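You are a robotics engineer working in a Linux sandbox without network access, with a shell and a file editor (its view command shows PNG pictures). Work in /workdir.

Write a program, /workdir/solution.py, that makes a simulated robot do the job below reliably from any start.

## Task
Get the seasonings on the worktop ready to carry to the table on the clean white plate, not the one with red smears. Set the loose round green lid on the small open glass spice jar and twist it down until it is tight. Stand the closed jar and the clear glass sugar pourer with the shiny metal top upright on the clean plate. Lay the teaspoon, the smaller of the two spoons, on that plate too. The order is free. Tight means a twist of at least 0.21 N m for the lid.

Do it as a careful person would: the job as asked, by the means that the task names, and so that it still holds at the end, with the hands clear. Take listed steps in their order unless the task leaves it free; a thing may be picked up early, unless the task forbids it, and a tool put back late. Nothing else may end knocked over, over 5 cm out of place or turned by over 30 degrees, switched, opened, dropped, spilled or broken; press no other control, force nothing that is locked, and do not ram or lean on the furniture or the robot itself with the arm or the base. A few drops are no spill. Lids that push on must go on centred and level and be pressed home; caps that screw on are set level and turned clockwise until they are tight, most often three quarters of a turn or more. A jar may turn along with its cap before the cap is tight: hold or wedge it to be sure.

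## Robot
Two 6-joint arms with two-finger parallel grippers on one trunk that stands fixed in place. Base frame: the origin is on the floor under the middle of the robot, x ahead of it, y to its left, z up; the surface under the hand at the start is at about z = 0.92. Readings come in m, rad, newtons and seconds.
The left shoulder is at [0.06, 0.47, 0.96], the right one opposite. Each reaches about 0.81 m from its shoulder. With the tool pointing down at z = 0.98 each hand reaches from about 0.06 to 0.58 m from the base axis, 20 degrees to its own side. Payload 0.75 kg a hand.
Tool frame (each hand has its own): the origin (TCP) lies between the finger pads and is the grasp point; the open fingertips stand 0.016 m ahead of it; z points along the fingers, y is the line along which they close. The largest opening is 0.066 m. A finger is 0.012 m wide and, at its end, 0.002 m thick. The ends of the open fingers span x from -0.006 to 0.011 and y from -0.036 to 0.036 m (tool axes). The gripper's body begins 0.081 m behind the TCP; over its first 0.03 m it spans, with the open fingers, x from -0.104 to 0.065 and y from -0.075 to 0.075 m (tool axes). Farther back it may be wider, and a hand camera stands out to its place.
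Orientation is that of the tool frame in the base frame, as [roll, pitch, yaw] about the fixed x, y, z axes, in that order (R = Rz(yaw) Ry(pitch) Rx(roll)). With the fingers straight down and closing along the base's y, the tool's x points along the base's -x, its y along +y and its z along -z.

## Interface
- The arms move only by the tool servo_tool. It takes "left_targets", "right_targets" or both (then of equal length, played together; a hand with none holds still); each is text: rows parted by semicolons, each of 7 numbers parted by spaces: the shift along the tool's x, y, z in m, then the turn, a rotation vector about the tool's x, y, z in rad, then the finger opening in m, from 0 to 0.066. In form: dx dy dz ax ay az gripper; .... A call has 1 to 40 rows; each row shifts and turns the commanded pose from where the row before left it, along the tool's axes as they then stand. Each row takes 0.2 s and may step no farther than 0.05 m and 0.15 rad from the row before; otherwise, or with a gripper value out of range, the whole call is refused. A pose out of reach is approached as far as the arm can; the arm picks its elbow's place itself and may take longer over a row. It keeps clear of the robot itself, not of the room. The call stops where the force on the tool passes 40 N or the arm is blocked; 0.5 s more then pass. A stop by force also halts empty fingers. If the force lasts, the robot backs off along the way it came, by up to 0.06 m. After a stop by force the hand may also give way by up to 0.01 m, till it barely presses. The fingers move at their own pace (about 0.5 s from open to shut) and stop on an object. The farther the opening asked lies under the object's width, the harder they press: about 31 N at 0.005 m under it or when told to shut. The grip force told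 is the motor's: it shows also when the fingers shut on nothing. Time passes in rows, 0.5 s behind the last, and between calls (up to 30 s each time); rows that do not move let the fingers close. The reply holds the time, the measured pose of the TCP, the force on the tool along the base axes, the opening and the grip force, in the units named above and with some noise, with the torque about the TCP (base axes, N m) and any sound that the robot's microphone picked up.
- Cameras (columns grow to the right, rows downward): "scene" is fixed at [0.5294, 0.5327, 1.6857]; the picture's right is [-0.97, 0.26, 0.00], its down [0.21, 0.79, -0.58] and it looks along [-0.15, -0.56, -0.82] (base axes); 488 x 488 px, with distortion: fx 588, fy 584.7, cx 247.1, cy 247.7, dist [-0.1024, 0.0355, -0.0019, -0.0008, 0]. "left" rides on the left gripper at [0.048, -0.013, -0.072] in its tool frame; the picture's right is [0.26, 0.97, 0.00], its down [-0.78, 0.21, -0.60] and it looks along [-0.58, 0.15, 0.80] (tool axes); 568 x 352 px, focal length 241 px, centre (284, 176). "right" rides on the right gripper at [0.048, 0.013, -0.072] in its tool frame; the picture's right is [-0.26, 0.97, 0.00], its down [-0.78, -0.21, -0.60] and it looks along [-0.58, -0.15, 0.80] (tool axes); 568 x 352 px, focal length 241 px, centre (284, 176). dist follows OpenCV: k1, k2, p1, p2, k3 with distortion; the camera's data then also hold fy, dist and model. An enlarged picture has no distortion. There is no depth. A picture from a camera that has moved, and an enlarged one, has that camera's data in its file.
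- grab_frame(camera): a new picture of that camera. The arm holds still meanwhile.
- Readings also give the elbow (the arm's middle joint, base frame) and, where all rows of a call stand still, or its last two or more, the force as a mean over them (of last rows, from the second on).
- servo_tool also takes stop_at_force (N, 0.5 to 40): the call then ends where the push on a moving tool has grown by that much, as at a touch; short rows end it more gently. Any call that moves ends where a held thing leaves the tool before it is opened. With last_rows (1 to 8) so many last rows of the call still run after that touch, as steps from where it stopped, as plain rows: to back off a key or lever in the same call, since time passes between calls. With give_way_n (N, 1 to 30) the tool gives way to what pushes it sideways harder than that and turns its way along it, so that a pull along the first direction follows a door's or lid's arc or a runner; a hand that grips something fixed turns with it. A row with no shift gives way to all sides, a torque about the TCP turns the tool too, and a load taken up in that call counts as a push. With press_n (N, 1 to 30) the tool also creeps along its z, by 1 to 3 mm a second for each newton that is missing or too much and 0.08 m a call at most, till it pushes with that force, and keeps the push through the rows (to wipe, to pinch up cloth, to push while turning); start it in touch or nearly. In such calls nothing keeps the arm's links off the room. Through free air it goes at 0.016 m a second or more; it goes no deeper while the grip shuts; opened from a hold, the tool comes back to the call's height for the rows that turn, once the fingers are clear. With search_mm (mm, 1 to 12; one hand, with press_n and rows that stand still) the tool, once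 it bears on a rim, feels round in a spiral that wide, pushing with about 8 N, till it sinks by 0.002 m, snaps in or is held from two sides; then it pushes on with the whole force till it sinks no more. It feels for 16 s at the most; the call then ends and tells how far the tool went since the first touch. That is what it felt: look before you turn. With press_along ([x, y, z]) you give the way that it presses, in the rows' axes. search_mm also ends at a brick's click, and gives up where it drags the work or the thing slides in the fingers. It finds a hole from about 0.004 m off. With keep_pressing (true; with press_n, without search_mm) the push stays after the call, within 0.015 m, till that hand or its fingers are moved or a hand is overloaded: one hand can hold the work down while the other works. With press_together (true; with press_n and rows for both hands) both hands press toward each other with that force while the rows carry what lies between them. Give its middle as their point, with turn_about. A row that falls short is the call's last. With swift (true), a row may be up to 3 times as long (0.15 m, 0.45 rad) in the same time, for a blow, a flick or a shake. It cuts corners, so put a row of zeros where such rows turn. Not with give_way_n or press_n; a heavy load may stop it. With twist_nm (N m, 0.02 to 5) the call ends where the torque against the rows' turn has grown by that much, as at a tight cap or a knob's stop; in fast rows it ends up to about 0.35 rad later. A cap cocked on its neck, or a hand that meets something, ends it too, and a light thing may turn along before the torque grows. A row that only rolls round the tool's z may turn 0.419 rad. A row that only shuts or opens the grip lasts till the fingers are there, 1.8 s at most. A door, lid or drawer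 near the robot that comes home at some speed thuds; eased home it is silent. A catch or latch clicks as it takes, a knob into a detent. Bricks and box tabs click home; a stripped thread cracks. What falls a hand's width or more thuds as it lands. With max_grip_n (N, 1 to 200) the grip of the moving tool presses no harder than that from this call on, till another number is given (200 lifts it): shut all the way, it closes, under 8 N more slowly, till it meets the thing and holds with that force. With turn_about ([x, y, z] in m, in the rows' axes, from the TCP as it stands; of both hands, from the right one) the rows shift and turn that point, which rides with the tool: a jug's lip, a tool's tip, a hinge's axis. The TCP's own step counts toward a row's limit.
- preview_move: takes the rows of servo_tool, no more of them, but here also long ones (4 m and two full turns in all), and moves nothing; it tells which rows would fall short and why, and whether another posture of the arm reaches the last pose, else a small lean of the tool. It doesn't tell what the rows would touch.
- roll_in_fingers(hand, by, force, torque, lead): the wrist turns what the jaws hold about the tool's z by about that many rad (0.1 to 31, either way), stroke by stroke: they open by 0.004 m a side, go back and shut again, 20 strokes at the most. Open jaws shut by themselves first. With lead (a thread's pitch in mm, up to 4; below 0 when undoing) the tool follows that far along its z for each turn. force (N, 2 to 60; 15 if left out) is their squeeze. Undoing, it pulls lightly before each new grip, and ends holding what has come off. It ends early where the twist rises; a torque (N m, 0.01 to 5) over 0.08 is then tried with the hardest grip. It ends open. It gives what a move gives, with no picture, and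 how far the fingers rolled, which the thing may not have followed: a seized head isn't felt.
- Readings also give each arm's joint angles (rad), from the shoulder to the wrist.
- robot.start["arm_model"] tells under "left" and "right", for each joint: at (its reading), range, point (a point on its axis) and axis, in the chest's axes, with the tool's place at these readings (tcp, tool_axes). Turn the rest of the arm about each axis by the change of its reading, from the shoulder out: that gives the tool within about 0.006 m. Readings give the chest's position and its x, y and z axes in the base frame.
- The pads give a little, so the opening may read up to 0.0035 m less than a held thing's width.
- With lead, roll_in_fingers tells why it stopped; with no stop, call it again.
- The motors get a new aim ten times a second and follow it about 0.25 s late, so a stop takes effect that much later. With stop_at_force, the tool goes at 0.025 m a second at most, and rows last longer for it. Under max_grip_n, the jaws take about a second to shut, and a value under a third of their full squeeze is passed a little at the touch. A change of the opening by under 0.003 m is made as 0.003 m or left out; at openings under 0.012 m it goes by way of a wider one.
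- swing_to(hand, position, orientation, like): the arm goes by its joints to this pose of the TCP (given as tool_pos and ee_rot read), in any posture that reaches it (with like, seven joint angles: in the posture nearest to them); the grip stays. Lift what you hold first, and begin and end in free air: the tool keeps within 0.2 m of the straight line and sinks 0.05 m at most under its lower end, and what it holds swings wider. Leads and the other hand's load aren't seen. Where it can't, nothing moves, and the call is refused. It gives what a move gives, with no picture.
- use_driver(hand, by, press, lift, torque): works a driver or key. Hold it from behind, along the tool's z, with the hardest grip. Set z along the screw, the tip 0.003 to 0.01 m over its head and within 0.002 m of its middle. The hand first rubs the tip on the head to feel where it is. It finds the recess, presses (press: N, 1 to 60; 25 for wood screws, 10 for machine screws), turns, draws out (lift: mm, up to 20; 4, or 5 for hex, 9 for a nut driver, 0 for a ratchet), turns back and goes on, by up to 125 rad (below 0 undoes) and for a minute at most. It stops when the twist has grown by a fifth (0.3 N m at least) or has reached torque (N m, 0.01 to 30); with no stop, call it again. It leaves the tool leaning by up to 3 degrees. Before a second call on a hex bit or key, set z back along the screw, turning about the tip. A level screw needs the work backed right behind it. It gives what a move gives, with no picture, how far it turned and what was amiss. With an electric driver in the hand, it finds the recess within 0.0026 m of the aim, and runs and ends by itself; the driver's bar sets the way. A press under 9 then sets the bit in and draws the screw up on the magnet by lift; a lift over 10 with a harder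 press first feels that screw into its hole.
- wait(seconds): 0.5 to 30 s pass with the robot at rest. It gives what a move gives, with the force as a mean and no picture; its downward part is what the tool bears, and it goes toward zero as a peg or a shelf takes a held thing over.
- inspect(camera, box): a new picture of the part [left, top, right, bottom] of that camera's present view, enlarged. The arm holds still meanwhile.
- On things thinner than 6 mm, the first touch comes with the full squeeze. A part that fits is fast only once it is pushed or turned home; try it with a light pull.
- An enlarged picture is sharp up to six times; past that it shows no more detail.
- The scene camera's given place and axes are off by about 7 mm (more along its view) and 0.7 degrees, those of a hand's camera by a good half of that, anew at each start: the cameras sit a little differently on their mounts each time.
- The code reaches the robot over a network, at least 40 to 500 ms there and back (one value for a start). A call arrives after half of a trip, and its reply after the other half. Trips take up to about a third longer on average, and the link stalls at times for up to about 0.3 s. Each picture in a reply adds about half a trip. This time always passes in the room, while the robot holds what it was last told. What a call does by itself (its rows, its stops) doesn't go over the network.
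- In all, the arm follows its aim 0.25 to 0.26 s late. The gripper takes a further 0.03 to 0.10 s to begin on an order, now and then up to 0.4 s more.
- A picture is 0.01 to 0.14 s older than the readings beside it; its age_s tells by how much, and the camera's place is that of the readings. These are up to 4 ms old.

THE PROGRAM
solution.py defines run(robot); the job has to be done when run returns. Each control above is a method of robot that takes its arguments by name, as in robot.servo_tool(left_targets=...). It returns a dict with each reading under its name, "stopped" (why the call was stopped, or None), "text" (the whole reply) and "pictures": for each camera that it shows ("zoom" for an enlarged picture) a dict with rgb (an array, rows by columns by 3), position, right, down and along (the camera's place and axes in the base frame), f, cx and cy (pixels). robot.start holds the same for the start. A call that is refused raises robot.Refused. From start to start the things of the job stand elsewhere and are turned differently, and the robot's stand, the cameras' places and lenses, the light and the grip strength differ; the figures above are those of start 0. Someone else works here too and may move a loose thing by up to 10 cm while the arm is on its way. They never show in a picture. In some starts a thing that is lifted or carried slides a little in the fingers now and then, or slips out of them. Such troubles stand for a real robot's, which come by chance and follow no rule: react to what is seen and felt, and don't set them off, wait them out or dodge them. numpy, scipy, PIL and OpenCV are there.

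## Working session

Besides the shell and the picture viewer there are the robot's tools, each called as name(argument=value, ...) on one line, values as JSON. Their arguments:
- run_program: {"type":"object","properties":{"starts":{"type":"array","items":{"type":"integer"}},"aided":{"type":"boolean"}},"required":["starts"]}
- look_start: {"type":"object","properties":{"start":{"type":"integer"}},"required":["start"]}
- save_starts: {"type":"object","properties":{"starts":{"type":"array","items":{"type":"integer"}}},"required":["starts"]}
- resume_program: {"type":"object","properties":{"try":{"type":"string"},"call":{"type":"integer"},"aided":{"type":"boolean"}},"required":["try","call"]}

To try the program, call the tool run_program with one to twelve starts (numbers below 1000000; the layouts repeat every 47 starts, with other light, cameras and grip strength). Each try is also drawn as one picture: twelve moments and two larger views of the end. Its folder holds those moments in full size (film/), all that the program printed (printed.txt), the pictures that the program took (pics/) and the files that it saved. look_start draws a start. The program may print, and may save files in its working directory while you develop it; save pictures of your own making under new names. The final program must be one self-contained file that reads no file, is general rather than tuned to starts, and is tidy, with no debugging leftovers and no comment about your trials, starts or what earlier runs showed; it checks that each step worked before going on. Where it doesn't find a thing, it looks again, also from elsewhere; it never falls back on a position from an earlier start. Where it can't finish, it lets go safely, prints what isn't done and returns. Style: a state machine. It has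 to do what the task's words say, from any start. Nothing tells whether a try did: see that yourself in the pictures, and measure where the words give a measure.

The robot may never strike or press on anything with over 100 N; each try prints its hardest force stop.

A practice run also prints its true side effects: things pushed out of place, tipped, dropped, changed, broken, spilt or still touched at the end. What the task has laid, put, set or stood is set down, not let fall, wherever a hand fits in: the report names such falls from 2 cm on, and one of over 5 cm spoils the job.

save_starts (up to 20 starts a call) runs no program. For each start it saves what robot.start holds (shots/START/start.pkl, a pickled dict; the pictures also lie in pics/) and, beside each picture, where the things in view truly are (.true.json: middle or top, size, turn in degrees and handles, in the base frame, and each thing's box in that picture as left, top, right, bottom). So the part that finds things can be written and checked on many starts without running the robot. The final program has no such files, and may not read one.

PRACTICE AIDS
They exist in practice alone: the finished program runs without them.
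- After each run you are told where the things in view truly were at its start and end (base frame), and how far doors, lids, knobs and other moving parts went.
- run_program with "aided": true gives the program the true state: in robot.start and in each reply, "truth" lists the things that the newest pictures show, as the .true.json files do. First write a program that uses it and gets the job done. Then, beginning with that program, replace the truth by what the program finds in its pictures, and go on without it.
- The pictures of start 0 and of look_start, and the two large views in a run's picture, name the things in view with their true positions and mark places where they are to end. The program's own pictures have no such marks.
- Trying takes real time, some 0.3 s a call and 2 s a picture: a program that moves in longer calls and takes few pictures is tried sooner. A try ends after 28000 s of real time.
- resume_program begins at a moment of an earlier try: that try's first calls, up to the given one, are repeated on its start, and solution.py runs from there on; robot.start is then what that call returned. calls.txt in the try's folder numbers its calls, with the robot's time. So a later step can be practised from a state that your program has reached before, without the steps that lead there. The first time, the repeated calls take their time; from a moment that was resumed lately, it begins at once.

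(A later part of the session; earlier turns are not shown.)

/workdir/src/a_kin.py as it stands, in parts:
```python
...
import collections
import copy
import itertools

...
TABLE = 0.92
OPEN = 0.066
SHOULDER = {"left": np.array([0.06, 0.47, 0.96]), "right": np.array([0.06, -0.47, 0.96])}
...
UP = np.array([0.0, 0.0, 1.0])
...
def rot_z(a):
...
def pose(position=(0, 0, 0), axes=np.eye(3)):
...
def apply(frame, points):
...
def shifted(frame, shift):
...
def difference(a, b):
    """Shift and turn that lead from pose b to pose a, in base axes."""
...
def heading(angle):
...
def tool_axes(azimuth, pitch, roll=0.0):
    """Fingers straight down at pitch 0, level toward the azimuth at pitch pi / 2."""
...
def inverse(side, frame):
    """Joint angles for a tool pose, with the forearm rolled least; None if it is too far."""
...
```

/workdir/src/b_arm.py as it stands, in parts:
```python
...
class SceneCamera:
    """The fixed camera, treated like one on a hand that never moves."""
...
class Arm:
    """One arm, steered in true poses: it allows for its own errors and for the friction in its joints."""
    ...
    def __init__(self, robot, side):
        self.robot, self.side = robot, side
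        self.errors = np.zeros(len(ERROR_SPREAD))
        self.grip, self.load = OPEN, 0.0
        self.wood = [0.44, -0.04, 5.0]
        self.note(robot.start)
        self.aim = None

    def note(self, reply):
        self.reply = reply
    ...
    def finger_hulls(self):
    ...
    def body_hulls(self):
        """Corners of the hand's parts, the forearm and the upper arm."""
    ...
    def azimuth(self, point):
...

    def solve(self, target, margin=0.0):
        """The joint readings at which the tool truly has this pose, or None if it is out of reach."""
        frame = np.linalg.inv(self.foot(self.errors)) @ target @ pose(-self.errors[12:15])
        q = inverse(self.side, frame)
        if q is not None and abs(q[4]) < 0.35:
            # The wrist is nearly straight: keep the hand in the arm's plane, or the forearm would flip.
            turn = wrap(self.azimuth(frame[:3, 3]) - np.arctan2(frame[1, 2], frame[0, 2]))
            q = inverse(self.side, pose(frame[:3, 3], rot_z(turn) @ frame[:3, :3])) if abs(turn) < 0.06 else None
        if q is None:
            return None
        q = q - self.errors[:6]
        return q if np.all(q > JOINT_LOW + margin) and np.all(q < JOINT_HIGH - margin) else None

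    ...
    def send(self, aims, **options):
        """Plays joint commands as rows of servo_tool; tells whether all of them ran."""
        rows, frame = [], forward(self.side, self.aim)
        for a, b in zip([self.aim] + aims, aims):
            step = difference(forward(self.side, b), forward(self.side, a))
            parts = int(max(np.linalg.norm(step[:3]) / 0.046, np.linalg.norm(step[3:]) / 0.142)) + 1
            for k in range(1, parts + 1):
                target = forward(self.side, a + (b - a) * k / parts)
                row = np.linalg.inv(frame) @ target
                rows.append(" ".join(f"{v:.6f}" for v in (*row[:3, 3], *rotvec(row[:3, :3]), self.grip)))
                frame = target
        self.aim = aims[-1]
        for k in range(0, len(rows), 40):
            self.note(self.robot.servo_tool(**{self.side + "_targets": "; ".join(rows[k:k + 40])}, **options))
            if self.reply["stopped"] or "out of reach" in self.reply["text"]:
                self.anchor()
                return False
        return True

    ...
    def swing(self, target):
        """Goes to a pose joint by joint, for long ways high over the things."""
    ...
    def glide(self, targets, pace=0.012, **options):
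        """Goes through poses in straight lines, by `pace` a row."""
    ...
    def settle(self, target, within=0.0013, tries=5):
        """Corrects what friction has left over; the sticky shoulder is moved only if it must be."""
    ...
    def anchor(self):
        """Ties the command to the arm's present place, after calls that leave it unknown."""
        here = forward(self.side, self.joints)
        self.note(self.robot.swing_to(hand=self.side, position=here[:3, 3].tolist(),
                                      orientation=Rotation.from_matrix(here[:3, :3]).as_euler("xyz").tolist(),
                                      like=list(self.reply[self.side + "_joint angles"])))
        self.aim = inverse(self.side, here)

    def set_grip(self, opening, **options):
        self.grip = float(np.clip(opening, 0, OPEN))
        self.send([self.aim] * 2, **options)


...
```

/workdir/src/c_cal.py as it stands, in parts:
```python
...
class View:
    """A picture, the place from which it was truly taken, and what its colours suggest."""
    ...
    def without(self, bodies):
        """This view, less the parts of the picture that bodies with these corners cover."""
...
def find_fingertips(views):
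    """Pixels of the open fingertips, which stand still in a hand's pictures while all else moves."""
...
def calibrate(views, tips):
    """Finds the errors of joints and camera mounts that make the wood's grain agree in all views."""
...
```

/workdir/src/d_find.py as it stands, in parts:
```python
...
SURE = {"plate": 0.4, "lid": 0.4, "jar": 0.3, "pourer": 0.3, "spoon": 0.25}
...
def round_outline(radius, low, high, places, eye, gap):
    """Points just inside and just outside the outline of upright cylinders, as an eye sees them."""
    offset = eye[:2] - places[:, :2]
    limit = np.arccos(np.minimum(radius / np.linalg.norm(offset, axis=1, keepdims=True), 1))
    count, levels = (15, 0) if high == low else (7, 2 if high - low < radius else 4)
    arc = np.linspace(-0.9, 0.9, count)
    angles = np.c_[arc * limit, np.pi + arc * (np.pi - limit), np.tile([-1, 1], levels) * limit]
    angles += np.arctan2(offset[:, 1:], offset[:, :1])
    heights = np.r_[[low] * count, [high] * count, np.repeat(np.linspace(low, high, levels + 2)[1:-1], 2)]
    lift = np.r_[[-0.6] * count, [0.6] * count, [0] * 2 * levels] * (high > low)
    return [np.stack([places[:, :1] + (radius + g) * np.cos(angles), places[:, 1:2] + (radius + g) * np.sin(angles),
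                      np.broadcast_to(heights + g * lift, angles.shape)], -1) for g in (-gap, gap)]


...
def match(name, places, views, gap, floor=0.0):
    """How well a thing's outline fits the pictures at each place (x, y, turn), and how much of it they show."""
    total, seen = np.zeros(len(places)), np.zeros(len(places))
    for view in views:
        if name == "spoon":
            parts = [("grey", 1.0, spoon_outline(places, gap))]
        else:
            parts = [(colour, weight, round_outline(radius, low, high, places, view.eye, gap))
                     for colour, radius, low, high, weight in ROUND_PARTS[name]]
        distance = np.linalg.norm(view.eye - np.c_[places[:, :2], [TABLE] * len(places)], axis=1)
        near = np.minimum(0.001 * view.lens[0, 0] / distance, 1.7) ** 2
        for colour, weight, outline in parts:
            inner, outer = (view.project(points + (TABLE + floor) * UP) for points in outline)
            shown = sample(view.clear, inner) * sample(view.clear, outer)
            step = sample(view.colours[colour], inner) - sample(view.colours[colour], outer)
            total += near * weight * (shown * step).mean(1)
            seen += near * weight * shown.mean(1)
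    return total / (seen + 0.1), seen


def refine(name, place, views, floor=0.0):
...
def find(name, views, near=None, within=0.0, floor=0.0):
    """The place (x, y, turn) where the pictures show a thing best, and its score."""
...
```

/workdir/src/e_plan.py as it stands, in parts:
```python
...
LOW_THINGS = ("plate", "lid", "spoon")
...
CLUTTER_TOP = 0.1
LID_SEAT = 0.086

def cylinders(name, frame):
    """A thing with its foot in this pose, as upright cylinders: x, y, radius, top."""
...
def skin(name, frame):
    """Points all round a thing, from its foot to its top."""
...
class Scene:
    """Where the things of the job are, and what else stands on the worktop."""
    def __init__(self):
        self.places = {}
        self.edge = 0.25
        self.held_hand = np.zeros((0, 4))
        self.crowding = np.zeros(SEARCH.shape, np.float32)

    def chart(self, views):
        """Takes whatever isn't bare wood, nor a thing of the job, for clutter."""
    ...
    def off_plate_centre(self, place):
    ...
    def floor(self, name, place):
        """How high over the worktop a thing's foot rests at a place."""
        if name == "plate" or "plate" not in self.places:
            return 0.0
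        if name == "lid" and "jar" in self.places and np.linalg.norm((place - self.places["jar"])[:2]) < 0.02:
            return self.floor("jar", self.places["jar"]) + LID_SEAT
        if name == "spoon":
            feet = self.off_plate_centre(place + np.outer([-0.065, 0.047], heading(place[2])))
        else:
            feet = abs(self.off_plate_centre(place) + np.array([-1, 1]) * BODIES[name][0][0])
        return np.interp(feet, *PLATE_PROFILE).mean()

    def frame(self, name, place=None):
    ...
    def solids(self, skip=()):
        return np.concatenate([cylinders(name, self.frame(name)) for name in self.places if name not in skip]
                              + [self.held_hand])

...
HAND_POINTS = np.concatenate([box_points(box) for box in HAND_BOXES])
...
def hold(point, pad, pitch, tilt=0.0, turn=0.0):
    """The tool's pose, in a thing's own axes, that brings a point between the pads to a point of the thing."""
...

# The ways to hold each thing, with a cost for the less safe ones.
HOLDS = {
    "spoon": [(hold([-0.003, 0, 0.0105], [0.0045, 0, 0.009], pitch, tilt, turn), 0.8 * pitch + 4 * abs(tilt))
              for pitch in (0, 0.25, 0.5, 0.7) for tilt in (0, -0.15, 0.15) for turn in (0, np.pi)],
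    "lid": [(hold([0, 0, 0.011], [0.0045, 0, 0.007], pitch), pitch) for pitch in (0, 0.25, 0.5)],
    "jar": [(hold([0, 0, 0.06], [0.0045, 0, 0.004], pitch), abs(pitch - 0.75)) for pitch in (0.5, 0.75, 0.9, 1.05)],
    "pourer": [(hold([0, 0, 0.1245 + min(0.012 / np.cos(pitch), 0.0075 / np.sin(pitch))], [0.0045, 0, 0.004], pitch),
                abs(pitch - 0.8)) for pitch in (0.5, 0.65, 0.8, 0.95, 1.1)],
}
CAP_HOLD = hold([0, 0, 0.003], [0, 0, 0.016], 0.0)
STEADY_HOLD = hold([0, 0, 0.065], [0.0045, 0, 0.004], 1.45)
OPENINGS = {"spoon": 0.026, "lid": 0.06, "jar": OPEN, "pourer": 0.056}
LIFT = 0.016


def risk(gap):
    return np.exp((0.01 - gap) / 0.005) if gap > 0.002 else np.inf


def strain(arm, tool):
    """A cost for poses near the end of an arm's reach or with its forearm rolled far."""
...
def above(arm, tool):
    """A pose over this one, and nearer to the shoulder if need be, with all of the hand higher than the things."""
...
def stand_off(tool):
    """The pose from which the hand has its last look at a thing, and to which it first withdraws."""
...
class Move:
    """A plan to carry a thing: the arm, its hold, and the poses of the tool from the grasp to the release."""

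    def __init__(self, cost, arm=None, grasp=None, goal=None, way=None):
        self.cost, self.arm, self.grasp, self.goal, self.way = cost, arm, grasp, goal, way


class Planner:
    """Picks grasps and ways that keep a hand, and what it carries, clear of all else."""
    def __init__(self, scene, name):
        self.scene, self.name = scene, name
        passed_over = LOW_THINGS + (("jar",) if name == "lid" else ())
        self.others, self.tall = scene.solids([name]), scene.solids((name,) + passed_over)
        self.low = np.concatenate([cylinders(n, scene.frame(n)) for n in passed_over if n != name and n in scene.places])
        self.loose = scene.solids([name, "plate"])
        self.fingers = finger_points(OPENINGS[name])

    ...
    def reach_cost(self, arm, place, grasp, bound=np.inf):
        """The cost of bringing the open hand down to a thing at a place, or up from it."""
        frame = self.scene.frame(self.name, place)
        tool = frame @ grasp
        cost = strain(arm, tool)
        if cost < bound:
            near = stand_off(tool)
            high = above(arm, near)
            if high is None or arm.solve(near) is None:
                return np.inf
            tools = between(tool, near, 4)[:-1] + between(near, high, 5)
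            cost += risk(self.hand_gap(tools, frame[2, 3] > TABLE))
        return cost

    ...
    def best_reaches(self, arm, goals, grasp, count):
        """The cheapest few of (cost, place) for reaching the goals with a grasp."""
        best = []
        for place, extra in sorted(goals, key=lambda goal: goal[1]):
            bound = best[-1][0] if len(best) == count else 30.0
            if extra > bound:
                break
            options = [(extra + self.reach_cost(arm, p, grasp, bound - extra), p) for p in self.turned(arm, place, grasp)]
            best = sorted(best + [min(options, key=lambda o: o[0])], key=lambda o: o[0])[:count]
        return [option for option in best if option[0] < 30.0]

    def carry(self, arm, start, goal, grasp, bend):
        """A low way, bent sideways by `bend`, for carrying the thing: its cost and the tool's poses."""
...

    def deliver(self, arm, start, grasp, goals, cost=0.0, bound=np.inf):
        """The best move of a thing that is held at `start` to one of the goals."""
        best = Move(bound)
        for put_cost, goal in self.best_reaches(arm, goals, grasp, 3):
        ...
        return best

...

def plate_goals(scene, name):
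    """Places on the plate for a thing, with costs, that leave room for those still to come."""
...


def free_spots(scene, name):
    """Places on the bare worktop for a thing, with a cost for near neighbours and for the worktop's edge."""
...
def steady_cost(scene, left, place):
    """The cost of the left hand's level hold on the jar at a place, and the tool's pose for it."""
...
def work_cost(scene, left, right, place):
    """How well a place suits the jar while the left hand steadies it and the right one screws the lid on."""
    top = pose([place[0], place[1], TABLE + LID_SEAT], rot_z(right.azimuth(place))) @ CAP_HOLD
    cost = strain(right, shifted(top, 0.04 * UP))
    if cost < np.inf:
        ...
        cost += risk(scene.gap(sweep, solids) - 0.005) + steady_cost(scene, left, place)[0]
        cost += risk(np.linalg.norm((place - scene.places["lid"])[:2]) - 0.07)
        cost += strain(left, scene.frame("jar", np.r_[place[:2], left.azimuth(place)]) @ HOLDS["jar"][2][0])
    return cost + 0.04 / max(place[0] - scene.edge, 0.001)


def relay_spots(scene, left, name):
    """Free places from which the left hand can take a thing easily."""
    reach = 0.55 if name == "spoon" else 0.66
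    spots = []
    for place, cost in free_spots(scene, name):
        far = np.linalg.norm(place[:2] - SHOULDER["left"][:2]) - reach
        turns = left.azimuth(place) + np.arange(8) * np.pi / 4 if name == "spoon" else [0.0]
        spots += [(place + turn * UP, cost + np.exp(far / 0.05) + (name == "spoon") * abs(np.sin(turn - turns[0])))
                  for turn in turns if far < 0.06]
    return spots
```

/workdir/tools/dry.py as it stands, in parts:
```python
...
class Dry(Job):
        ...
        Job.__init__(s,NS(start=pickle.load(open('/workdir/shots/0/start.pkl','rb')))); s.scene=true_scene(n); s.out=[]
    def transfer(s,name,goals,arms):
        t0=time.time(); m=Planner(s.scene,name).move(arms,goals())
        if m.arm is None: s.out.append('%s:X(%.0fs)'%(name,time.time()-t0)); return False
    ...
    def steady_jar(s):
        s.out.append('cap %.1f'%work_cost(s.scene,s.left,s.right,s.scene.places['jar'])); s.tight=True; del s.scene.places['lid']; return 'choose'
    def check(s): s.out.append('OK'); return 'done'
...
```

```bash
cd /workdir && python3 - <<'E'
p='src/e_plan.py'; s=open(p).read()
a=s.index('# The ways to hold each thing'); b=s.index('def risk(')
s=s[:a]+'''# The ways to hold each thing, with a cost for the less safe ones.
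HOLDS = {
    "spoon": [(hold([-0.003, 0, 0.0105 + 0.03 * tilt ** 2], [0.0045, 0, 0.009], pitch, tilt, turn), pitch + 35 * tilt ** 2)
              for pitch in (0, 0.25, 0.5, 0.7) for tilt in (0, -0.15, 0.15, -0.3, 0.3) for turn in (0, np.pi)],
    "lid": [(hold([0, 0, 0.011], [0.0045, 0, 0.007], pitch), pitch) for pitch in (0, 0.25, 0.5, 0.65)],
    "jar": [(hold([0, 0, height], [0.0045, 0, 0.004], pitch), abs(pitch - 0.75))
            for height, pitch in ((0.07, 0.25), (0.064, 0.5), (0.06, 0.75), (0.06, 0.9), (0.06, 1.05))],
    "pourer": [(hold([0, 0, 0.1245 + min(0.012 / np.cos(pitch), 0.0075 / np.sin(pitch))], [0.0045, 0, 0.004], pitch),
                abs(pitch - 0.8)) for pitch in (0.5, 0.65, 0.8, 0.95, 1.1)],
}
CAP_HOLD = hold([0, 0, 0.005], [0, 0, 0.016], 0.0)
STEADY_HOLD = hold([0, 0, 0.065], [0.0045, 0, 0.004], 1.45)
OPENINGS = {"spoon": 0.026, "lid": 0.056, "jar": OPEN, "pourer": 0.056}
LIFT = 0.016
TOO_COSTLY = 25.0


'''+s[b:]
s=s.replace('''        cost = strain(arm, tool)
        if cost < bound:''','''        cost = max(strain(arm, tool), strain(arm, shifted(tool, LIFT * UP)))
        if cost < bound:''')
s=s.replace('else 30.0','else TOO_COSTLY').replace('option[0] < 30.0','option[0] < TOO_COSTLY')
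a=s.index('    def deliver('); b=s.index('def plate_goals')
s=s[:a]+'''    def deliver(self, arm, start, grasp, ends, cost=0.0, bound=TOO_COSTLY):
        """The best move of a thing that is held at `start` to one of the ends (cost, place)."""
        best = Move(bound)
        for put_cost, goal in ends:
            for bend in (0, 0.03, -0.03, 0.06, -0.06, 0.1, -0.1, 0.15, -0.15):
                if cost + put_cost + 4 * abs(bend) < best.cost:
                    carry_cost, way = self.carry(arm, start, goal, grasp, bend)
                    if cost + put_cost + carry_cost < best.cost:
                        best = Move(cost + put_cost + carry_cost, arm, grasp, start, goal, way)
        return best

    def picks(self, arms, holds):
        """All that can take the thing where it is, as (cost, arm, number of the hold, place), the cheapest first."""
        picks = [(extra + self.reach_cost(arm, place, grasp), arm, k, place)
                 for arm in arms for k, (grasp, extra) in enumerate(holds)
                 for place in self.turned(arm, self.scene.places[self.name], grasp)]
        return sorted((pick for pick in picks if pick[0] < TOO_COSTLY), key=lambda pick: pick[0])

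    def move(self, arms, goals, bound=TOO_COSTLY):
        """The best move of the thing to one of the goals (place, cost); its arm is None if there is none."""
        best, ends, holds = Move(bound), {}, HOLDS[self.name]
        least = min([extra for _, extra in goals], default=np.inf)
        for cost, arm, k, place in self.picks(arms, holds)[:30]:
            if cost + least < best.cost:
                if (arm, k) not in ends:
                    ends[arm, k] = self.best_reaches(arm, goals, holds[k][0], 3)
                move = self.deliver(arm, place, holds[k][0], ends[arm, k], cost, best.cost)
                best = move if move.arm else best
        return best


'''+s[b:]
s=s.replace('''    """A plan to carry a thing: the arm, its hold, and the poses of the tool from the grasp to the release."""

    def __init__(self, cost, arm=None, grasp=None, goal=None, way=None):
        self.cost, self.arm, self.grasp, self.goal, self.way = cost, arm, grasp, goal, way
''','''    """A plan to carry a thing: the arm, its hold, the two places, and the tool's poses on the way."""

    def __init__(self, cost, arm=None, grasp=None, start=None, goal=None, way=None):
        self.cost, self.arm, self.grasp, self.start, self.goal, self.way = cost, arm, grasp, start, goal, way
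''')
s=s.replace('''        passed_over = LOW_THINGS + (("jar",) if name == "lid" else ())
        self.others, self.tall = scene.solids([name]), scene.solids((name,) + passed_over)
        self.low = np.concatenate([cylinders(n, scene.frame(n)) for n in passed_over if n != name and n in scene.places])
''','''        self.others, self.tall = scene.solids([name]), scene.solids((name,) + LOW_THINGS)
        self.low = scene.solids([name, "jar", "pourer"])
''')
s=s.replace('''        self.held_hand = np.zeros((0, 4))
''','').replace('''        return np.concatenate([cylinders(name, self.frame(name)) for name in self.places if name not in skip]
                              + [self.held_hand])''','''        return np.concatenate([cylinders(name, self.frame(name)) for name in self.places if name not in skip]
                              + [[[0, 0, 0, 0]]])''')
s=s.replace("LID_SEAT = 0.086","LID_SEAT = 0.089")
s=s.replace('''        if name == "lid" and "jar" in self.places and np.linalg.norm((place - self.places["jar"])[:2]) < 0.02:
            return self.floor("jar", self.places["jar"]) + LID_SEAT
''','')
s=s.replace('''        cost += risk(np.linalg.norm((place - scene.places["lid"])[:2]) - 0.07)
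''','''        to_lid = (scene.places["lid"] - place) * [1, 1, 0]
        cost += risk(np.linalg.norm(to_lid) - 0.07) + risk(0.03 + to_lid @ heading(left.azimuth(place)))
''')
s=s.replace('HOLDS["jar"][2][0]','HOLDS["jar"][3][0]').replace("cost = strain(right, shifted(top, 0.04 * UP))","cost = strain(right, shifted(top, 0.03 * UP))")
open(p,'w').write(s)

p='src/b_arm.py'; s=open(p).read()
s=s.replace('''        self.aim = None

    def note''','''        self.aim, self.adrift = self.joints, True

    def note''')
s=s.replace('''                self.anchor()
                return False''','''                self.aim, self.adrift = self.joints, True
                return False''')
s=s.replace('''        self.note(self.robot.swing_to(hand=self.side, position=here[:3, 3].tolist(),
                                      orientation=Rotation.from_matrix(here[:3, :3]).as_euler("xyz").tolist(),
                                      like=list(self.reply[self.side + "_joint angles"])))
        self.aim = inverse(self.side, here)
''','''        with contextlib.suppress(self.robot.Refused):
            self.note(self.robot.swing_to(hand=self.side, position=here[:3, 3].tolist(),
                                          orientation=Rotation.from_matrix(here[:3, :3]).as_euler("xyz").tolist(),
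                                          like=list(self.reply[self.side + "_joint angles"])))
            self.aim, self.adrift = self.joints if inverse(self.side, here) is None else inverse(self.side, here), False
''')
s=s.replace('''    def set_grip(self''','''    def roll(self, angle):
        """Turns the wrist alone; gives the torque that it then meets."""
        self.send([self.aim + [0, 0, 0, 0, 0, angle]])
        return -self.tool[:3, 2] @ self.reply[self.side + "_torque"]

    def seek(self):
        """Presses what the hand holds down on a rim and feels round till it sinks."""
        rows = "; ".join([f"0 0 0 0 0 0 {self.grip}"] * 5)
        self.note(self.robot.servo_tool(**{self.side + "_targets": rows}, press_n=8, search_mm=5))
        self.aim, self.adrift = self.joints, True

    def set_grip(self''')
open(p,'w').write(s)
p='src/a_kin.py'; s=open(p).read()
s=s.replace('import copy\n','import contextlib\nimport copy\n')
open(p,'w').write(s)

p='src/d_find.py'; s=open(p).read()
s=s.replace('''    angles = np.c_[arc * limit, np.pi + arc * (np.pi - limit), np.tile([-1, 1], levels) * limit]
''','''    front, back = arc * limit, np.pi + arc * (np.pi - limit)
    angles = np.c_[front if eye[2] > low else back, back if eye[2] > high else front, np.tile([-1, 1], levels) * limit]
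''')
s=s.replace('''round_outline(radius, low, high, places, view.eye, gap))''','''round_outline(radius, low, high, places, view.eye - (TABLE + floor) * UP, gap))''')
s=s.replace('''np.c_[places[:, :2], [TABLE] * len(places)]''','''np.c_[places[:, :2], [TABLE + floor] * len(places)]''')
s+='''def fit_lid(place, views, floors):
    """The score, place and height of the lid's lower edge that suit the pictures best, for a lid off the worktop."""
    fits = [(refine("lid", place, views, floor), floor) for floor in floors]
    return max(((match("lid", p[None], views, 0.0015, floor)[0][0], p, floor) for p, floor in fits), key=lambda f: f[0])


'''
open(p,'w').write(s)
E
cat > src/f_job.py <<'E'
# ---------------------------------------------------------------- the job

# Poses of the hands for looking round: azimuth toward the middle, reach, height, pitch, roll.
SURVEY = [(0.45, 0.32, 1.19, 0.0, -0.6), (0.57, 0.45, 1.13, 0.0, -1.6), (0.9, 0.43, 1.19, 0.15, -0.6),
          (1.05, 0.5, 1.13, 0.17, 0.0), (0.85, 0.52, 1.19, 0.5, 0.4), (0.75, 0.58, 1.13, 0.5, -0.2),
          (0.75, 0.46, 1.12, 0.0, 0.6), (0.5, 0.42, 1.19, 0.15, 1.2), (0.7, 0.36, 1.12, 0.6, 0.0)]
PARKED = (-0.35, 0.2, 1.17, 0.2, 0.0)
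THINGS = ("plate", "lid", "jar", "pourer", "spoon")
WEIGHTS = {"spoon": 0.02, "lid": 0.01, "jar": 0.1, "pourer": 0.25}
WIDTHS = {"spoon": (0.001, 0.012), "lid": (0.031, 0.043), "jar": (0.036, 0.047), "pourer": (0.015, 0.036)}
STROKE = (0.1, 2.6)
FIRM_TORQUE, TIGHT_TORQUE = 0.2, 0.5


class Trouble(Exception):
    """A step didn't work out as planned."""


def station(arm, azimuth, reach, height, pitch, roll):
    side = 1 if arm.side == "left" else -1
    position = SHOULDER[arm.side] * [1, 1, 0] + reach * heading(-side * azimuth) + height * UP
    return pose(position, tool_axes(-side * azimuth, pitch, side * roll))


class Job:
    """The state machine: each state is a method that does one step and returns the next state."""

    def __init__(self, robot):
        self.robot = robot
        self.arms = self.left, self.right = Arm(robot, "left"), Arm(robot, "right")
        self.camera, self.scene = SceneCamera(), Scene()
        self.visits = collections.Counter()
        self.held, self.tight = None, False

    def trace(self, *a, **k):
        pass

    # ------------------------------------------------------------ seeing

    def look(self, owner, *more_hidden):
        hidden = [hull for arm in self.arms for hull in arm.finger_hulls() + ([] if arm is owner else arm.body_hulls())]
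        return View(owner, self.robot.grab_frame(camera=owner.side)["pictures"][owner.side], hidden + list(more_hidden))

    def unblocked(self, views, name):
        """The views without the parts where the tall things stand in front of this one."""
        middle = self.scene.frame(name)[:3, 3]
        tall = {other: self.scene.frame(other) for other in ("jar", "pourer") if other in self.scene.places}
        return [view.without([skin(other, frame) for other, frame in tall.items() if other != name and (
            name == "plate" or np.linalg.norm(frame[:3, 3] - view.eye) < np.linalg.norm(middle - view.eye))])
                for view in views]

    def review(self, arm):
        """Checks the things' places against new pictures; tells whether any has moved."""
        carried = []
        if self.held:
            carried = [apply(arm.tool @ np.linalg.inv(self.held[1].grasp), skin(self.held[0], np.eye(4)))]
        views, moved = [self.look(owner, *carried) for owner in (self.camera, arm)], False
        for name, old in list(self.scene.places.items()):
            clear, floor = self.unblocked(views, name), self.scene.floor(name, old)
            (score,), (seen,) = match(name, old[None], clear, 0.004, floor)
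            if seen < 0.1:
                continue
            self.trace("review", thing=name, seen=seen, score=score, shift=0 * old, place=old)
            found = find(name, clear, old, 0.13, floor) if score < 2 * SURE[name] else []
            if found and found[0][0] > max(SURE[name], score + 0.2) and np.linalg.norm((found[0][1] - old)[:2]) > 0.01:
                self.trace("moved", thing=name, score=score, new=found[0][0], shift=(found[0][1] - old) * 1000)
                self.scene.places[name], moved = found[0][1], True
            elif name in ("lid", "spoon") and score > SURE[name] and seen > 1:
                self.scene.places[name] = refine(name, old, clear, floor)
        return moved

    def look_round(self):
        """Pictures of the worktop from the scene camera and from all the hands' stations."""
        views = []
        for arm in self.arms:
            for spot in SURVEY:
                self.travel(arm, station(arm, *spot))
                views.append(self.look(arm))
            self.park(arm)
        return views + [self.look(self.camera)]

    # ------------------------------------------------------------ moving

    def go(self, arm, targets, pace):
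        if not arm.glide(targets, pace):
            raise Trouble(f"the {arm.side} arm was stopped: {arm.reply['stopped']}")

    def travel(self, arm, target):
        """Goes up and then over the things to a pose."""
        high = above(arm, arm.tool)
        if high is not None and high[2, 3] > arm.tool[2, 3] + 0.01:
            self.go(arm, [high], 0.025)
        arm.grip = OPEN
        if arm.adrift:
            arm.anchor()
        if not arm.swing(target):
            raise Trouble(f"the {arm.side} arm was stopped: {arm.reply['stopped']}")

    def park(self, arm):
        if np.linalg.norm(difference(station(arm, *PARKED), arm.tool)[:3]) > 0.05:
            self.travel(arm, station(arm, *PARKED))

    def approach(self, arm, tool):
        """Brings a hand to its stand-off before a grasp; tells whether all is still as it was planned for."""
        near = stand_off(tool)
        self.travel(arm, above(arm, near))
        if self.review(arm):
            return False
        self.go(arm, [near], 0.02)
        return not self.review(arm)

    def take(self, name, arm, grasp, turn):
        """Closes a hand on a thing from its stand-off."""
        place = self.scene.places[name]
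        tool = self.scene.frame(name, place if name == "spoon" else np.r_[place[:2], turn]) @ grasp
        arm.grip = OPENINGS[name]
        self.go(arm, [tool @ pose([0, 0, -0.02]), tool], 0.008)
        miss = arm.settle(tool)
        self.trace("at grasp", thing=name, miss=difference(arm.tool, tool))
        if miss > 0.005:
            raise Trouble(f"the hand didn't get to the {name}")
        arm.set_grip(0)
        self.trace("shut", thing=name, width=arm.width, miss=difference(arm.tool, tool))
        self.check_hold(name, arm)

    def pick_up(self, name, move):
        self.take(name, move.arm, move.grasp, move.start[2])
        self.held, move.arm.load = (name, move), WEIGHTS[name]
        del self.scene.places[name]

    def check_hold(self, name, arm):
        if not WIDTHS[name][0] < arm.width < WIDTHS[name][1]:
            raise Trouble(f"the {name} isn't in the fingers as it should be")

    def release(self, arm, opening):
        arm.load = 0.0
        arm.set_grip(opening)
        self.go(arm, [arm.tool @ pose([0, 0, -0.02]), stand_off(arm.tool)], 0.01)

    def carry_to(self, name, move, goals):
        """Carries the held thing along its way, and on to another goal if the things there have moved."""
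        arm = move.arm
        for _ in range(3):
            self.go(arm, move.way, 0.012)
            self.trace("carried", thing=name, width=arm.width, miss=difference(arm.tool, move.way[-1]))
            self.check_hold(name, arm)
            if not self.review(arm):
                return move.goal
            planner = Planner(self.scene, name)
            move = planner.deliver(arm, move.goal, move.grasp, planner.best_reaches(arm, goals(), move.grasp, 3))
            if move.arm is None:
                break
        raise Trouble(f"there is no way to set the {name} down")

    def set_down(self, place):
        (name, move), arm = self.held, self.held[1].arm
        tool = self.scene.frame(name, place) @ move.grasp
        self.go(arm, [shifted(tool, 0.008 * UP)], 0.006)
        arm.settle(shifted(tool, 0.008 * UP), 0.002)
        arm.glide([shifted(tool, -0.003 * UP)], 0.003)
        self.trace("down", thing=name, width=arm.width, miss=difference(arm.tool, tool))
        self.check_hold(name, arm)
        self.scene.places[name], self.held = place, None
        self.release(arm, OPENINGS[name])
        self.review(arm)
        self.trace("placed", thing=name, goal=place)

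    def transfer(self, name, goals, arms, bound=TOO_COSTLY):
        """Carries a thing to one of the goals; tells whether there was a way to try it."""
        move = Planner(self.scene, name).move(arms, goals(), bound)
        self.trace("plan", thing=name, cost=move.cost, arm=move.arm and move.arm.side, goal=move.goal, grasp=move.grasp)
        if move.arm is None:
            return False
        self.park(self.right if move.arm is self.left else self.left)
        if self.approach(move.arm, self.scene.frame(name, move.start) @ move.grasp):
            self.pick_up(name, move)
            self.set_down(self.carry_to(name, move, goals))
        return True

    def bring(self, name, goals):
        """One move toward a thing's goals: straight there, over to the left hand, or a neighbour out of the way."""
        scene = self.scene
        for bound in (5.0, TOO_COSTLY):
            if self.transfer(name, goals, self.arms, bound):
                return
            if name in RELAY_REACH and self.left.reach(scene.places[name]) > RELAY_REACH[name] + 0.02:
                if self.transfer(name, lambda: relay_spots(scene, self.left, name), [self.right], bound):
                    return
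        near = [(np.linalg.norm((place - scene.places[name])[:2]), other) for other, place in scene.places.items()
                if other not in (name, "plate") and not self.on_plate(other)]
        for distance, other in sorted(near):
            if distance < 0.2 and self.transfer(other, lambda: spots_apart(scene, other, name), self.arms):
                return
        raise Trouble(f"there is no free way for the {name}")

    def on_plate(self, name):
        return self.scene.off_plate_centre(self.scene.places[name]) < 0.06

    def cap_pose(self, place, floor, roll):
        return pose([place[0], place[1], TABLE + floor], rot_z(self.right.azimuth(place) - roll)) @ CAP_HOLD

    def see_lid(self, place, floors):
        """Finds the lid over the jar with both hands' cameras."""
        self.left.note(self.right.reply)
        fit = fit_lid(place, [self.look(arm) for arm in self.arms], floors)
        self.trace("lid", thing="lid", score=fit[0], shift=(fit[1] - place) * 1000, floor=fit[2])
        return fit

    # ------------------------------------------------------------ states

    def survey(self):
        for arm in self.arms:
            self.park(arm)
        views = self.look_round()
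        share = calibrate(views, {arm: find_fingertips([v for v in views if v.owner is arm]) for arm in self.arms})
        for name in THINGS:
            found = find(name, views)
            self.trace("found", thing=name, found=found)
            self.scene.places[name] = found[0][1]
        self.scene.chart(views)
        self.trace("surveyed", share=share)
        return "choose"

    def choose(self):
        if not self.on_plate("spoon"):
            return "lay_spoon"
        if not self.tight:
            return "ready_jar"
        if not self.on_plate("jar"):
            return "stand_jar"
        if not self.on_plate("pourer"):
            return "stand_pourer"
        return "check"

    def lay_spoon(self):
        self.bring("spoon", lambda: plate_goals(self.scene, "spoon"))
        return "choose"

    def work_spots(self):
        return [(place, cost + work_cost(self.scene, self.left, self.right, place))
                for place, cost in free_spots(self.scene, "jar")]

    def ready_jar(self):
        here = work_cost(self.scene, self.left, self.right, self.scene.places["jar"])
        if here > min([cost for _, cost in self.work_spots()], default=0) + 1.0:
            self.bring("jar", self.work_spots)
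        elif here > 6 or not Planner(self.scene, "lid").picks([self.right], [(CAP_HOLD, TOO_COSTLY - 6)]):
            self.bring("lid", lambda: lid_spots(self.scene, self.right))
        else:
            return "steady_jar"
        return "choose"

    def steady_jar(self):
        self.park(self.right)
        place = self.scene.places["jar"]
        if not self.approach(self.left, steady_cost(self.scene, self.left, place)[1]):
            return "choose"
        self.take("jar", self.left, STEADY_HOLD, self.left.azimuth(place))
        self.scene.places["jar"] = (self.left.tool @ np.linalg.inv(STEADY_HOLD))[:3, 3] * [1, 1, 0]
        return "take_lid"

    def take_lid(self):
        planner = Planner(self.scene, "lid")
        planner.others = np.r_[planner.others, np.insert(apply(self.left.tool, HAND_POINTS), 2, 0.005, 1)]
        picks = planner.picks([self.right], [(CAP_HOLD, 0.0)])
        if not picks or work_cost(self.scene, self.left, self.right, self.scene.places["jar"]) > TOO_COSTLY:
            raise Trouble("the lid can't be taken where it lies now")
        move = Move(0.0, self.right, CAP_HOLD, picks[0][3])
        if not self.approach(self.right, self.scene.frame("lid", move.start) @ CAP_HOLD):
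            return "take_lid"
        self.pick_up("lid", move)
        return "seat_lid"

    def seat_lid(self):
        arm, jar = self.right, self.scene.places["jar"]
        over = self.cap_pose(jar, 0.118, STROKE[0] + 0.1)
        high = shifted(arm.tool, (over[2, 3] - arm.tool[2, 3]) * UP)
        while arm.solve(high, 0.04) is None and arm.reach(high[:3, 3]) > 0.4:
            high = shifted(high, -0.01 * heading(arm.azimuth(high[:3, 3])))
        self.go(arm, [shifted(arm.tool, LIFT * UP), high, over], 0.014)
        self.go(arm, [self.cap_pose(jar, 0.11, STROKE[0] + 0.1)], 0.006)
        self.check_hold("lid", arm)
        lid = arm.tool @ np.linalg.inv(CAP_HOLD)
        score, place, floor = self.see_lid(lid[:3, 3] * [1, 1, 0], lid[2, 3] - TABLE + np.arange(-0.009, 0.005, 0.001))
        aim = shifted(arm.tool, np.r_[(jar - place)[:2], 0.104 - floor])
        self.go(arm, [aim], 0.004)
        arm.settle(aim, 0.0009)
        self.trace("over", thing="lid", miss=difference(arm.tool, aim))
        arm.seek()
        self.trace("sought", thing="lid", miss=difference(arm.tool, aim))
        score, place, floor = self.see_lid(jar, np.arange(0.086, 0.105, 0.001))
        if floor > LID_SEAT + 0.005:
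            raise Trouble("the lid didn't go down over the jar's neck")
        arm.load, self.held = 0.0, None
        arm.set_grip(OPENINGS["lid"])
        return "twist_lid"

    def twist_lid(self):
        arm, place, turned, firm = self.right, self.scene.places["jar"], 0.0, 0.0
        self.go(arm, [self.cap_pose(place, LID_SEAT + 0.001, STROKE[0])], 0.006)
        for _ in range(5):
            score, place, floor = self.see_lid(place, np.arange(0.083, 0.097, 0.001))
            grasp = self.cap_pose(place, floor, STROKE[0])
            arm.settle(grasp, 0.001)
            arm.set_grip(0)
            self.check_hold("lid", arm)
            arm.glide([shifted(arm.tool, -0.003 * UP)], 0.003)
            torque, torques = 0.0, []
            while arm.aim[5] < STROKE[1] + 0.3 * (firm > 0) - 0.05 and torque < TIGHT_TORQUE and firm < 0.6:
                step = 0.05 if torque > FIRM_TORQUE else 0.2
                torque = arm.roll(step)
                torques.append(int(torque * 100))
                turned, firm = turned + step, firm + step if torque > FIRM_TORQUE else 0.0
            self.trace("stroke", thing="lid", turned=turned, torques=torques)
            arm.set_grip(OPENINGS["lid"])
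            if torque >= TIGHT_TORQUE or firm >= 0.6:
                break
            arm.roll(STROKE[0] - arm.aim[5])
        self.see_lid(place, np.arange(0.083, 0.097, 0.001))
        self.tight = True
        self.go(arm, [shifted(arm.tool, 0.025 * UP)], 0.01)
        self.park(arm)
        self.scene.places["jar"] = place
        self.release(self.left, OPEN)
        return "choose"

    def stand_jar(self):
        self.bring("jar", lambda: plate_goals(self.scene, "jar"))
        return "choose"

    def stand_pourer(self):
        self.bring("pourer", lambda: plate_goals(self.scene, "pourer"))
        return "choose"

    def check(self):
        for arm in self.arms:
            self.park(arm)
        self.review(self.left)
        return "done"

    def work(self, state="survey"):
        while state != "done":
            self.trace("state", state=state)
            self.visits[state] += 1
            if self.visits[state] > 6 and state != "choose":
                break
            try:
                state = getattr(self, state)()
            except Trouble as trouble:
                print(trouble)
                break


def run(robot):
    Job(robot).work()
E
python3 - <<'E'
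p='/workdir/src/e_plan.py'; s=open(p).read()
a=s.index('def relay_spots')
s=s[:a]+'''def relay_spots(scene, left, name):
    """Free places from which the left hand can take a thing easily."""
    spots = []
    for place, cost in free_spots(scene, name):
        far = left.reach(place) - RELAY_REACH[name]
        turns = left.azimuth(place) + np.arange(8) * np.pi / 4 if name == "spoon" else [0.0]
        spots += [(place + turn * UP, cost + np.exp(far / 0.05) + (name == "spoon") * abs(np.sin(turn - turns[0])))
                  for turn in turns if far < 0.02]
    return spots


def spots_apart(scene, name, neighbour):
    """Free places for a thing that are clearly farther from its neighbour."""
    def distance(place):
        return np.linalg.norm((place - scene.places[neighbour])[:2])
    return [(place, cost + 0.2 / distance(place)) for place, cost in free_spots(scene, name)
            if distance(place) > distance(scene.places[name]) + 0.06]


def lid_spots(scene, right):
    """Free places to the right of the jar where the right hand can take the lid from straight above."""
    return [(place, cost + 5 * abs(right.reach(place) - 0.42)) for place, cost in free_spots(scene, "lid")
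            if right.reach(place) < 0.52 and place[1] < min(scene.places["jar"][1] - 0.1, -0.2)]


'''
s=s.replace('TOO_COSTLY = 25.0\n','TOO_COSTLY = 25.0\nRELAY_REACH = {"spoon": 0.56, "jar": 0.66, "pourer": 0.66}\n')
open(p,'w').write(s)
p='/workdir/src/b_arm.py'; s=open(p).read()
s=s.replace('''    def solve(self''','''    def reach(self, point):
        return np.linalg.norm(point[:2] - SHOULDER[self.side][:2])

    def solve(self''')
open(p,'w').write(s)
p='/workdir/tools/dry.py'; s=open(p).read()
s=s.replace("def transfer(s,name,goals,arms):","def transfer(s,name,goals,arms,bound=TOO_COSTLY):").replace("move(arms,goals())","move(arms,goals(),bound)")
s=s.replace("""        s.out.append('cap %.1f'%work_cost(s.scene,s.left,s.right,s.scene.places['jar']));""","""        pl=Planner(s.scene,'lid'); T=steady_cost(s.scene,s.left,s.scene.places['jar'])[1]; pl.others=np.r_[pl.others,np.insert(apply(T,HAND_POINTS),2,0.005,1)]; pk=pl.picks([s.right],[(CAP_HOLD,0.0)])
        s.out.append('cap %.1f %s'%(work_cost(s.scene,s.left,s.right,s.scene.places['jar']),'%.1f'%pk[0][0] if pk else 'NOLID'));""")
open(p,'w').write(s)
E
(python3 tools/dry.py $(seq 1 2 39) > /tmp/d1.txt & python3 tools/dry.py $(seq 0 2 38) > /tmp/d2.txt; wait; cat /tmp/d1.txt /tmp/d2.txt | sed 's/ ([-0-9. ]*)//g; s/ [0-3]s//g; s/ p[0-9.]*//g; s/| //g')
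```

```text
1 spo:l 2.4 jar:r 1.0 cap 0.3 0.8 jar:l 2.5 |ou:l 2.3 OK
3 spoon:X(0s) spoon:X(0s) spo:l 5.9 jar:r 1.4 cap 0.7 1.0 jar:l 3.1 |ou:l 2.1 OK
5 spo:r 2.8 jar:r 1.0 cap 0.4 0.6 jar:r 2.3 |ou:r 2.2 OK
7 spo:l 3.6 cap 1.1 0.6 jar:l 2.4 |ou:r 2.5 OK
9 spo:l 0.5 jar:r 1.0 cap 0.3 0.8 jar:l 2.2 |ou:l 2.0 OK
11 spo:l 1.4 jar:r 1.0 cap 0.4 0.9 jar:l 2.4 |ou:l 2.1 OK
13 spo:r 4.1 jar:r 1.6 cap 0.4 1.0 jar:l 2.4 |ou:r 2.4 OK
15 spo:l 1.1 jar:r 0.9 cap 0.3 0.8 jar:l 2.4 |ou:r 2.4 OK
17 spo:l 2.5 jar:r 1.1 cap 0.3 0.8 jar:l 2.4 |ou:r 2.4 OK
19 spo:r 3.8 jar:r 1.6 cap 0.6 0.8 jar:l 2.4 |ou:l 1.9 OK
21 spo:l 1.3 jar:r 0.8 cap 0.3 0.8 jar:l 2.4 |ou:r 2.3 OK
23 spo:l 3.0 jar:r 1.7 cap 0.3 0.8 jar:l 2.6 |ou:l 1.9 OK
25 spo:l 3.2 jar:r 1.0 cap 0.4 0.6 jar:l 2.7 |ou:l 2.0 OK
27 spo:l 1.0 jar:r 1.3 cap 0.5 1.2 jar:l 2.2 |ou:l 2.0 OK
29 spo:l 0.7 jar:r 1.2 cap 0.5 1.2 jar:l 2.4 |ou:l 2.7 OK
31 spo:l 1.0 jar:r 1.0 cap 0.4 1.0 jar:l 2.5 |ou:l 2.4 OK
33 spo:l 3.8 jar:r 1.0 cap 0.3 0.8 jar:l 2.4 |ou:l 2.9 OK
35 spo:l 1.0 jar:r 1.7 cap 0.5 1.7 jar:l 2.3 |ou:l 1.9 OK
37 spo:l 4.9 jar:r 1.3 cap 0.5 1.2 jar:l 2.3 |ou:l 2.2 OK
39 spo:r 1.3 jar:r 1.0 cap 0.4 1.0 jar:r 2.4 |ou:r 2.2 OK
0 spo:l 0.6 jar:r 0.9 cap 0.3 0.8 jar:l 2.2 |ou:l 2.3 OK
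2 spo:l 1.6 jar:r 1.7 cap 0.5 1.7 jar:l 2.4 |ou:l 1.9 OK
4 spo:r 3.7 jar:r 2.1 cap 0.6 1.0 jar:l 2.3 |ou:r 2.1 OK
6 spo:l 3.9 jar:r 1.1 cap 0.3 0.8 jar:l 2.4 |ou:l 2.0 OK
8 spoon:X(0s) spoon:X(0s) spo:l 5.7 jar:r 1.2 cap 0.5 1.2 jar:l 2.3 |ou:l 2.3 OK
10 spo:l 1.0 jar:r 1.6 cap 0.3 0.8 jar:l 2.4 |ou:r 2.5 OK
12 spoon:X(0s) spoon:X(0s) spo:l 6.3 jar:r 1.9 cap 0.4 1.0 jar:l 2.2 |ou:r 2.7 OK
14 spo:l 1.6 jar:r 0.9 cap 0.3 0.8 jar:l 2.5 |ou:l 2.3 OK
16 spo:l 4.3 jar:r 1.4 cap 0.3 0.8 jar:l 2.4 |ou:l 2.3 OK
18 spo:l 1.1 jar:r 1.4 cap 0.3 0.8 jar:l 2.3 |ou:l 2.4 OK
20 spo:r 1.2 jar:r 1.0 cap 0.4 1.0 jar:r 2.3 |ou:r 2.0 OK
22 spo:l 1.6 jar:r 0.9 cap 0.3 0.8 jar:l 2.5 |ou:l 1.9 OK
24 spo:r 4.0 jar:r 1.1 cap 0.4 0.8 jar:l 2.2 |ou:l 2.8 OK
26 spo:l 1.0 jar:r 1.7 cap 0.3 0.8 jar:l 2.4 |ou:r 4.6 OK
28 spo:r 5.0 jar:r 0.8 cap 0.3 1.0 jar:r 2.4 |ou:r 2.1 OK
there is no free way for the jar
30 spo:l 2.1 jar:X(0s) jar:X(0s) jar:X(0s) jar:X(0s) lid:r 1.7 jar:X(0s) jar:X(0s) jar:X(0s) jar:X(0s) |ou:l 1.4 jar:X(0s) jar:X(0s) jar:X(0s) jar:X(0s)
32 spo:l 0.8 jar:r 1.2 cap 0.5 1.2 jar:l 2.2 |ou:l 2.0 OK
34 spo:l 2.8 jar:r 1.3 cap 0.4 1.2 jar:l 2.3 |ou:l 3.3 OK
36 spo:l 1.7 jar:r 1.0 cap 0.3 0.8 jar:l 2.3 |ou:l 2.1 OK
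38 spo:l 0.6 jar:r 1.4 cap 0.4 0.8 jar:l 2.2 |ou:l 2.0 OK
```

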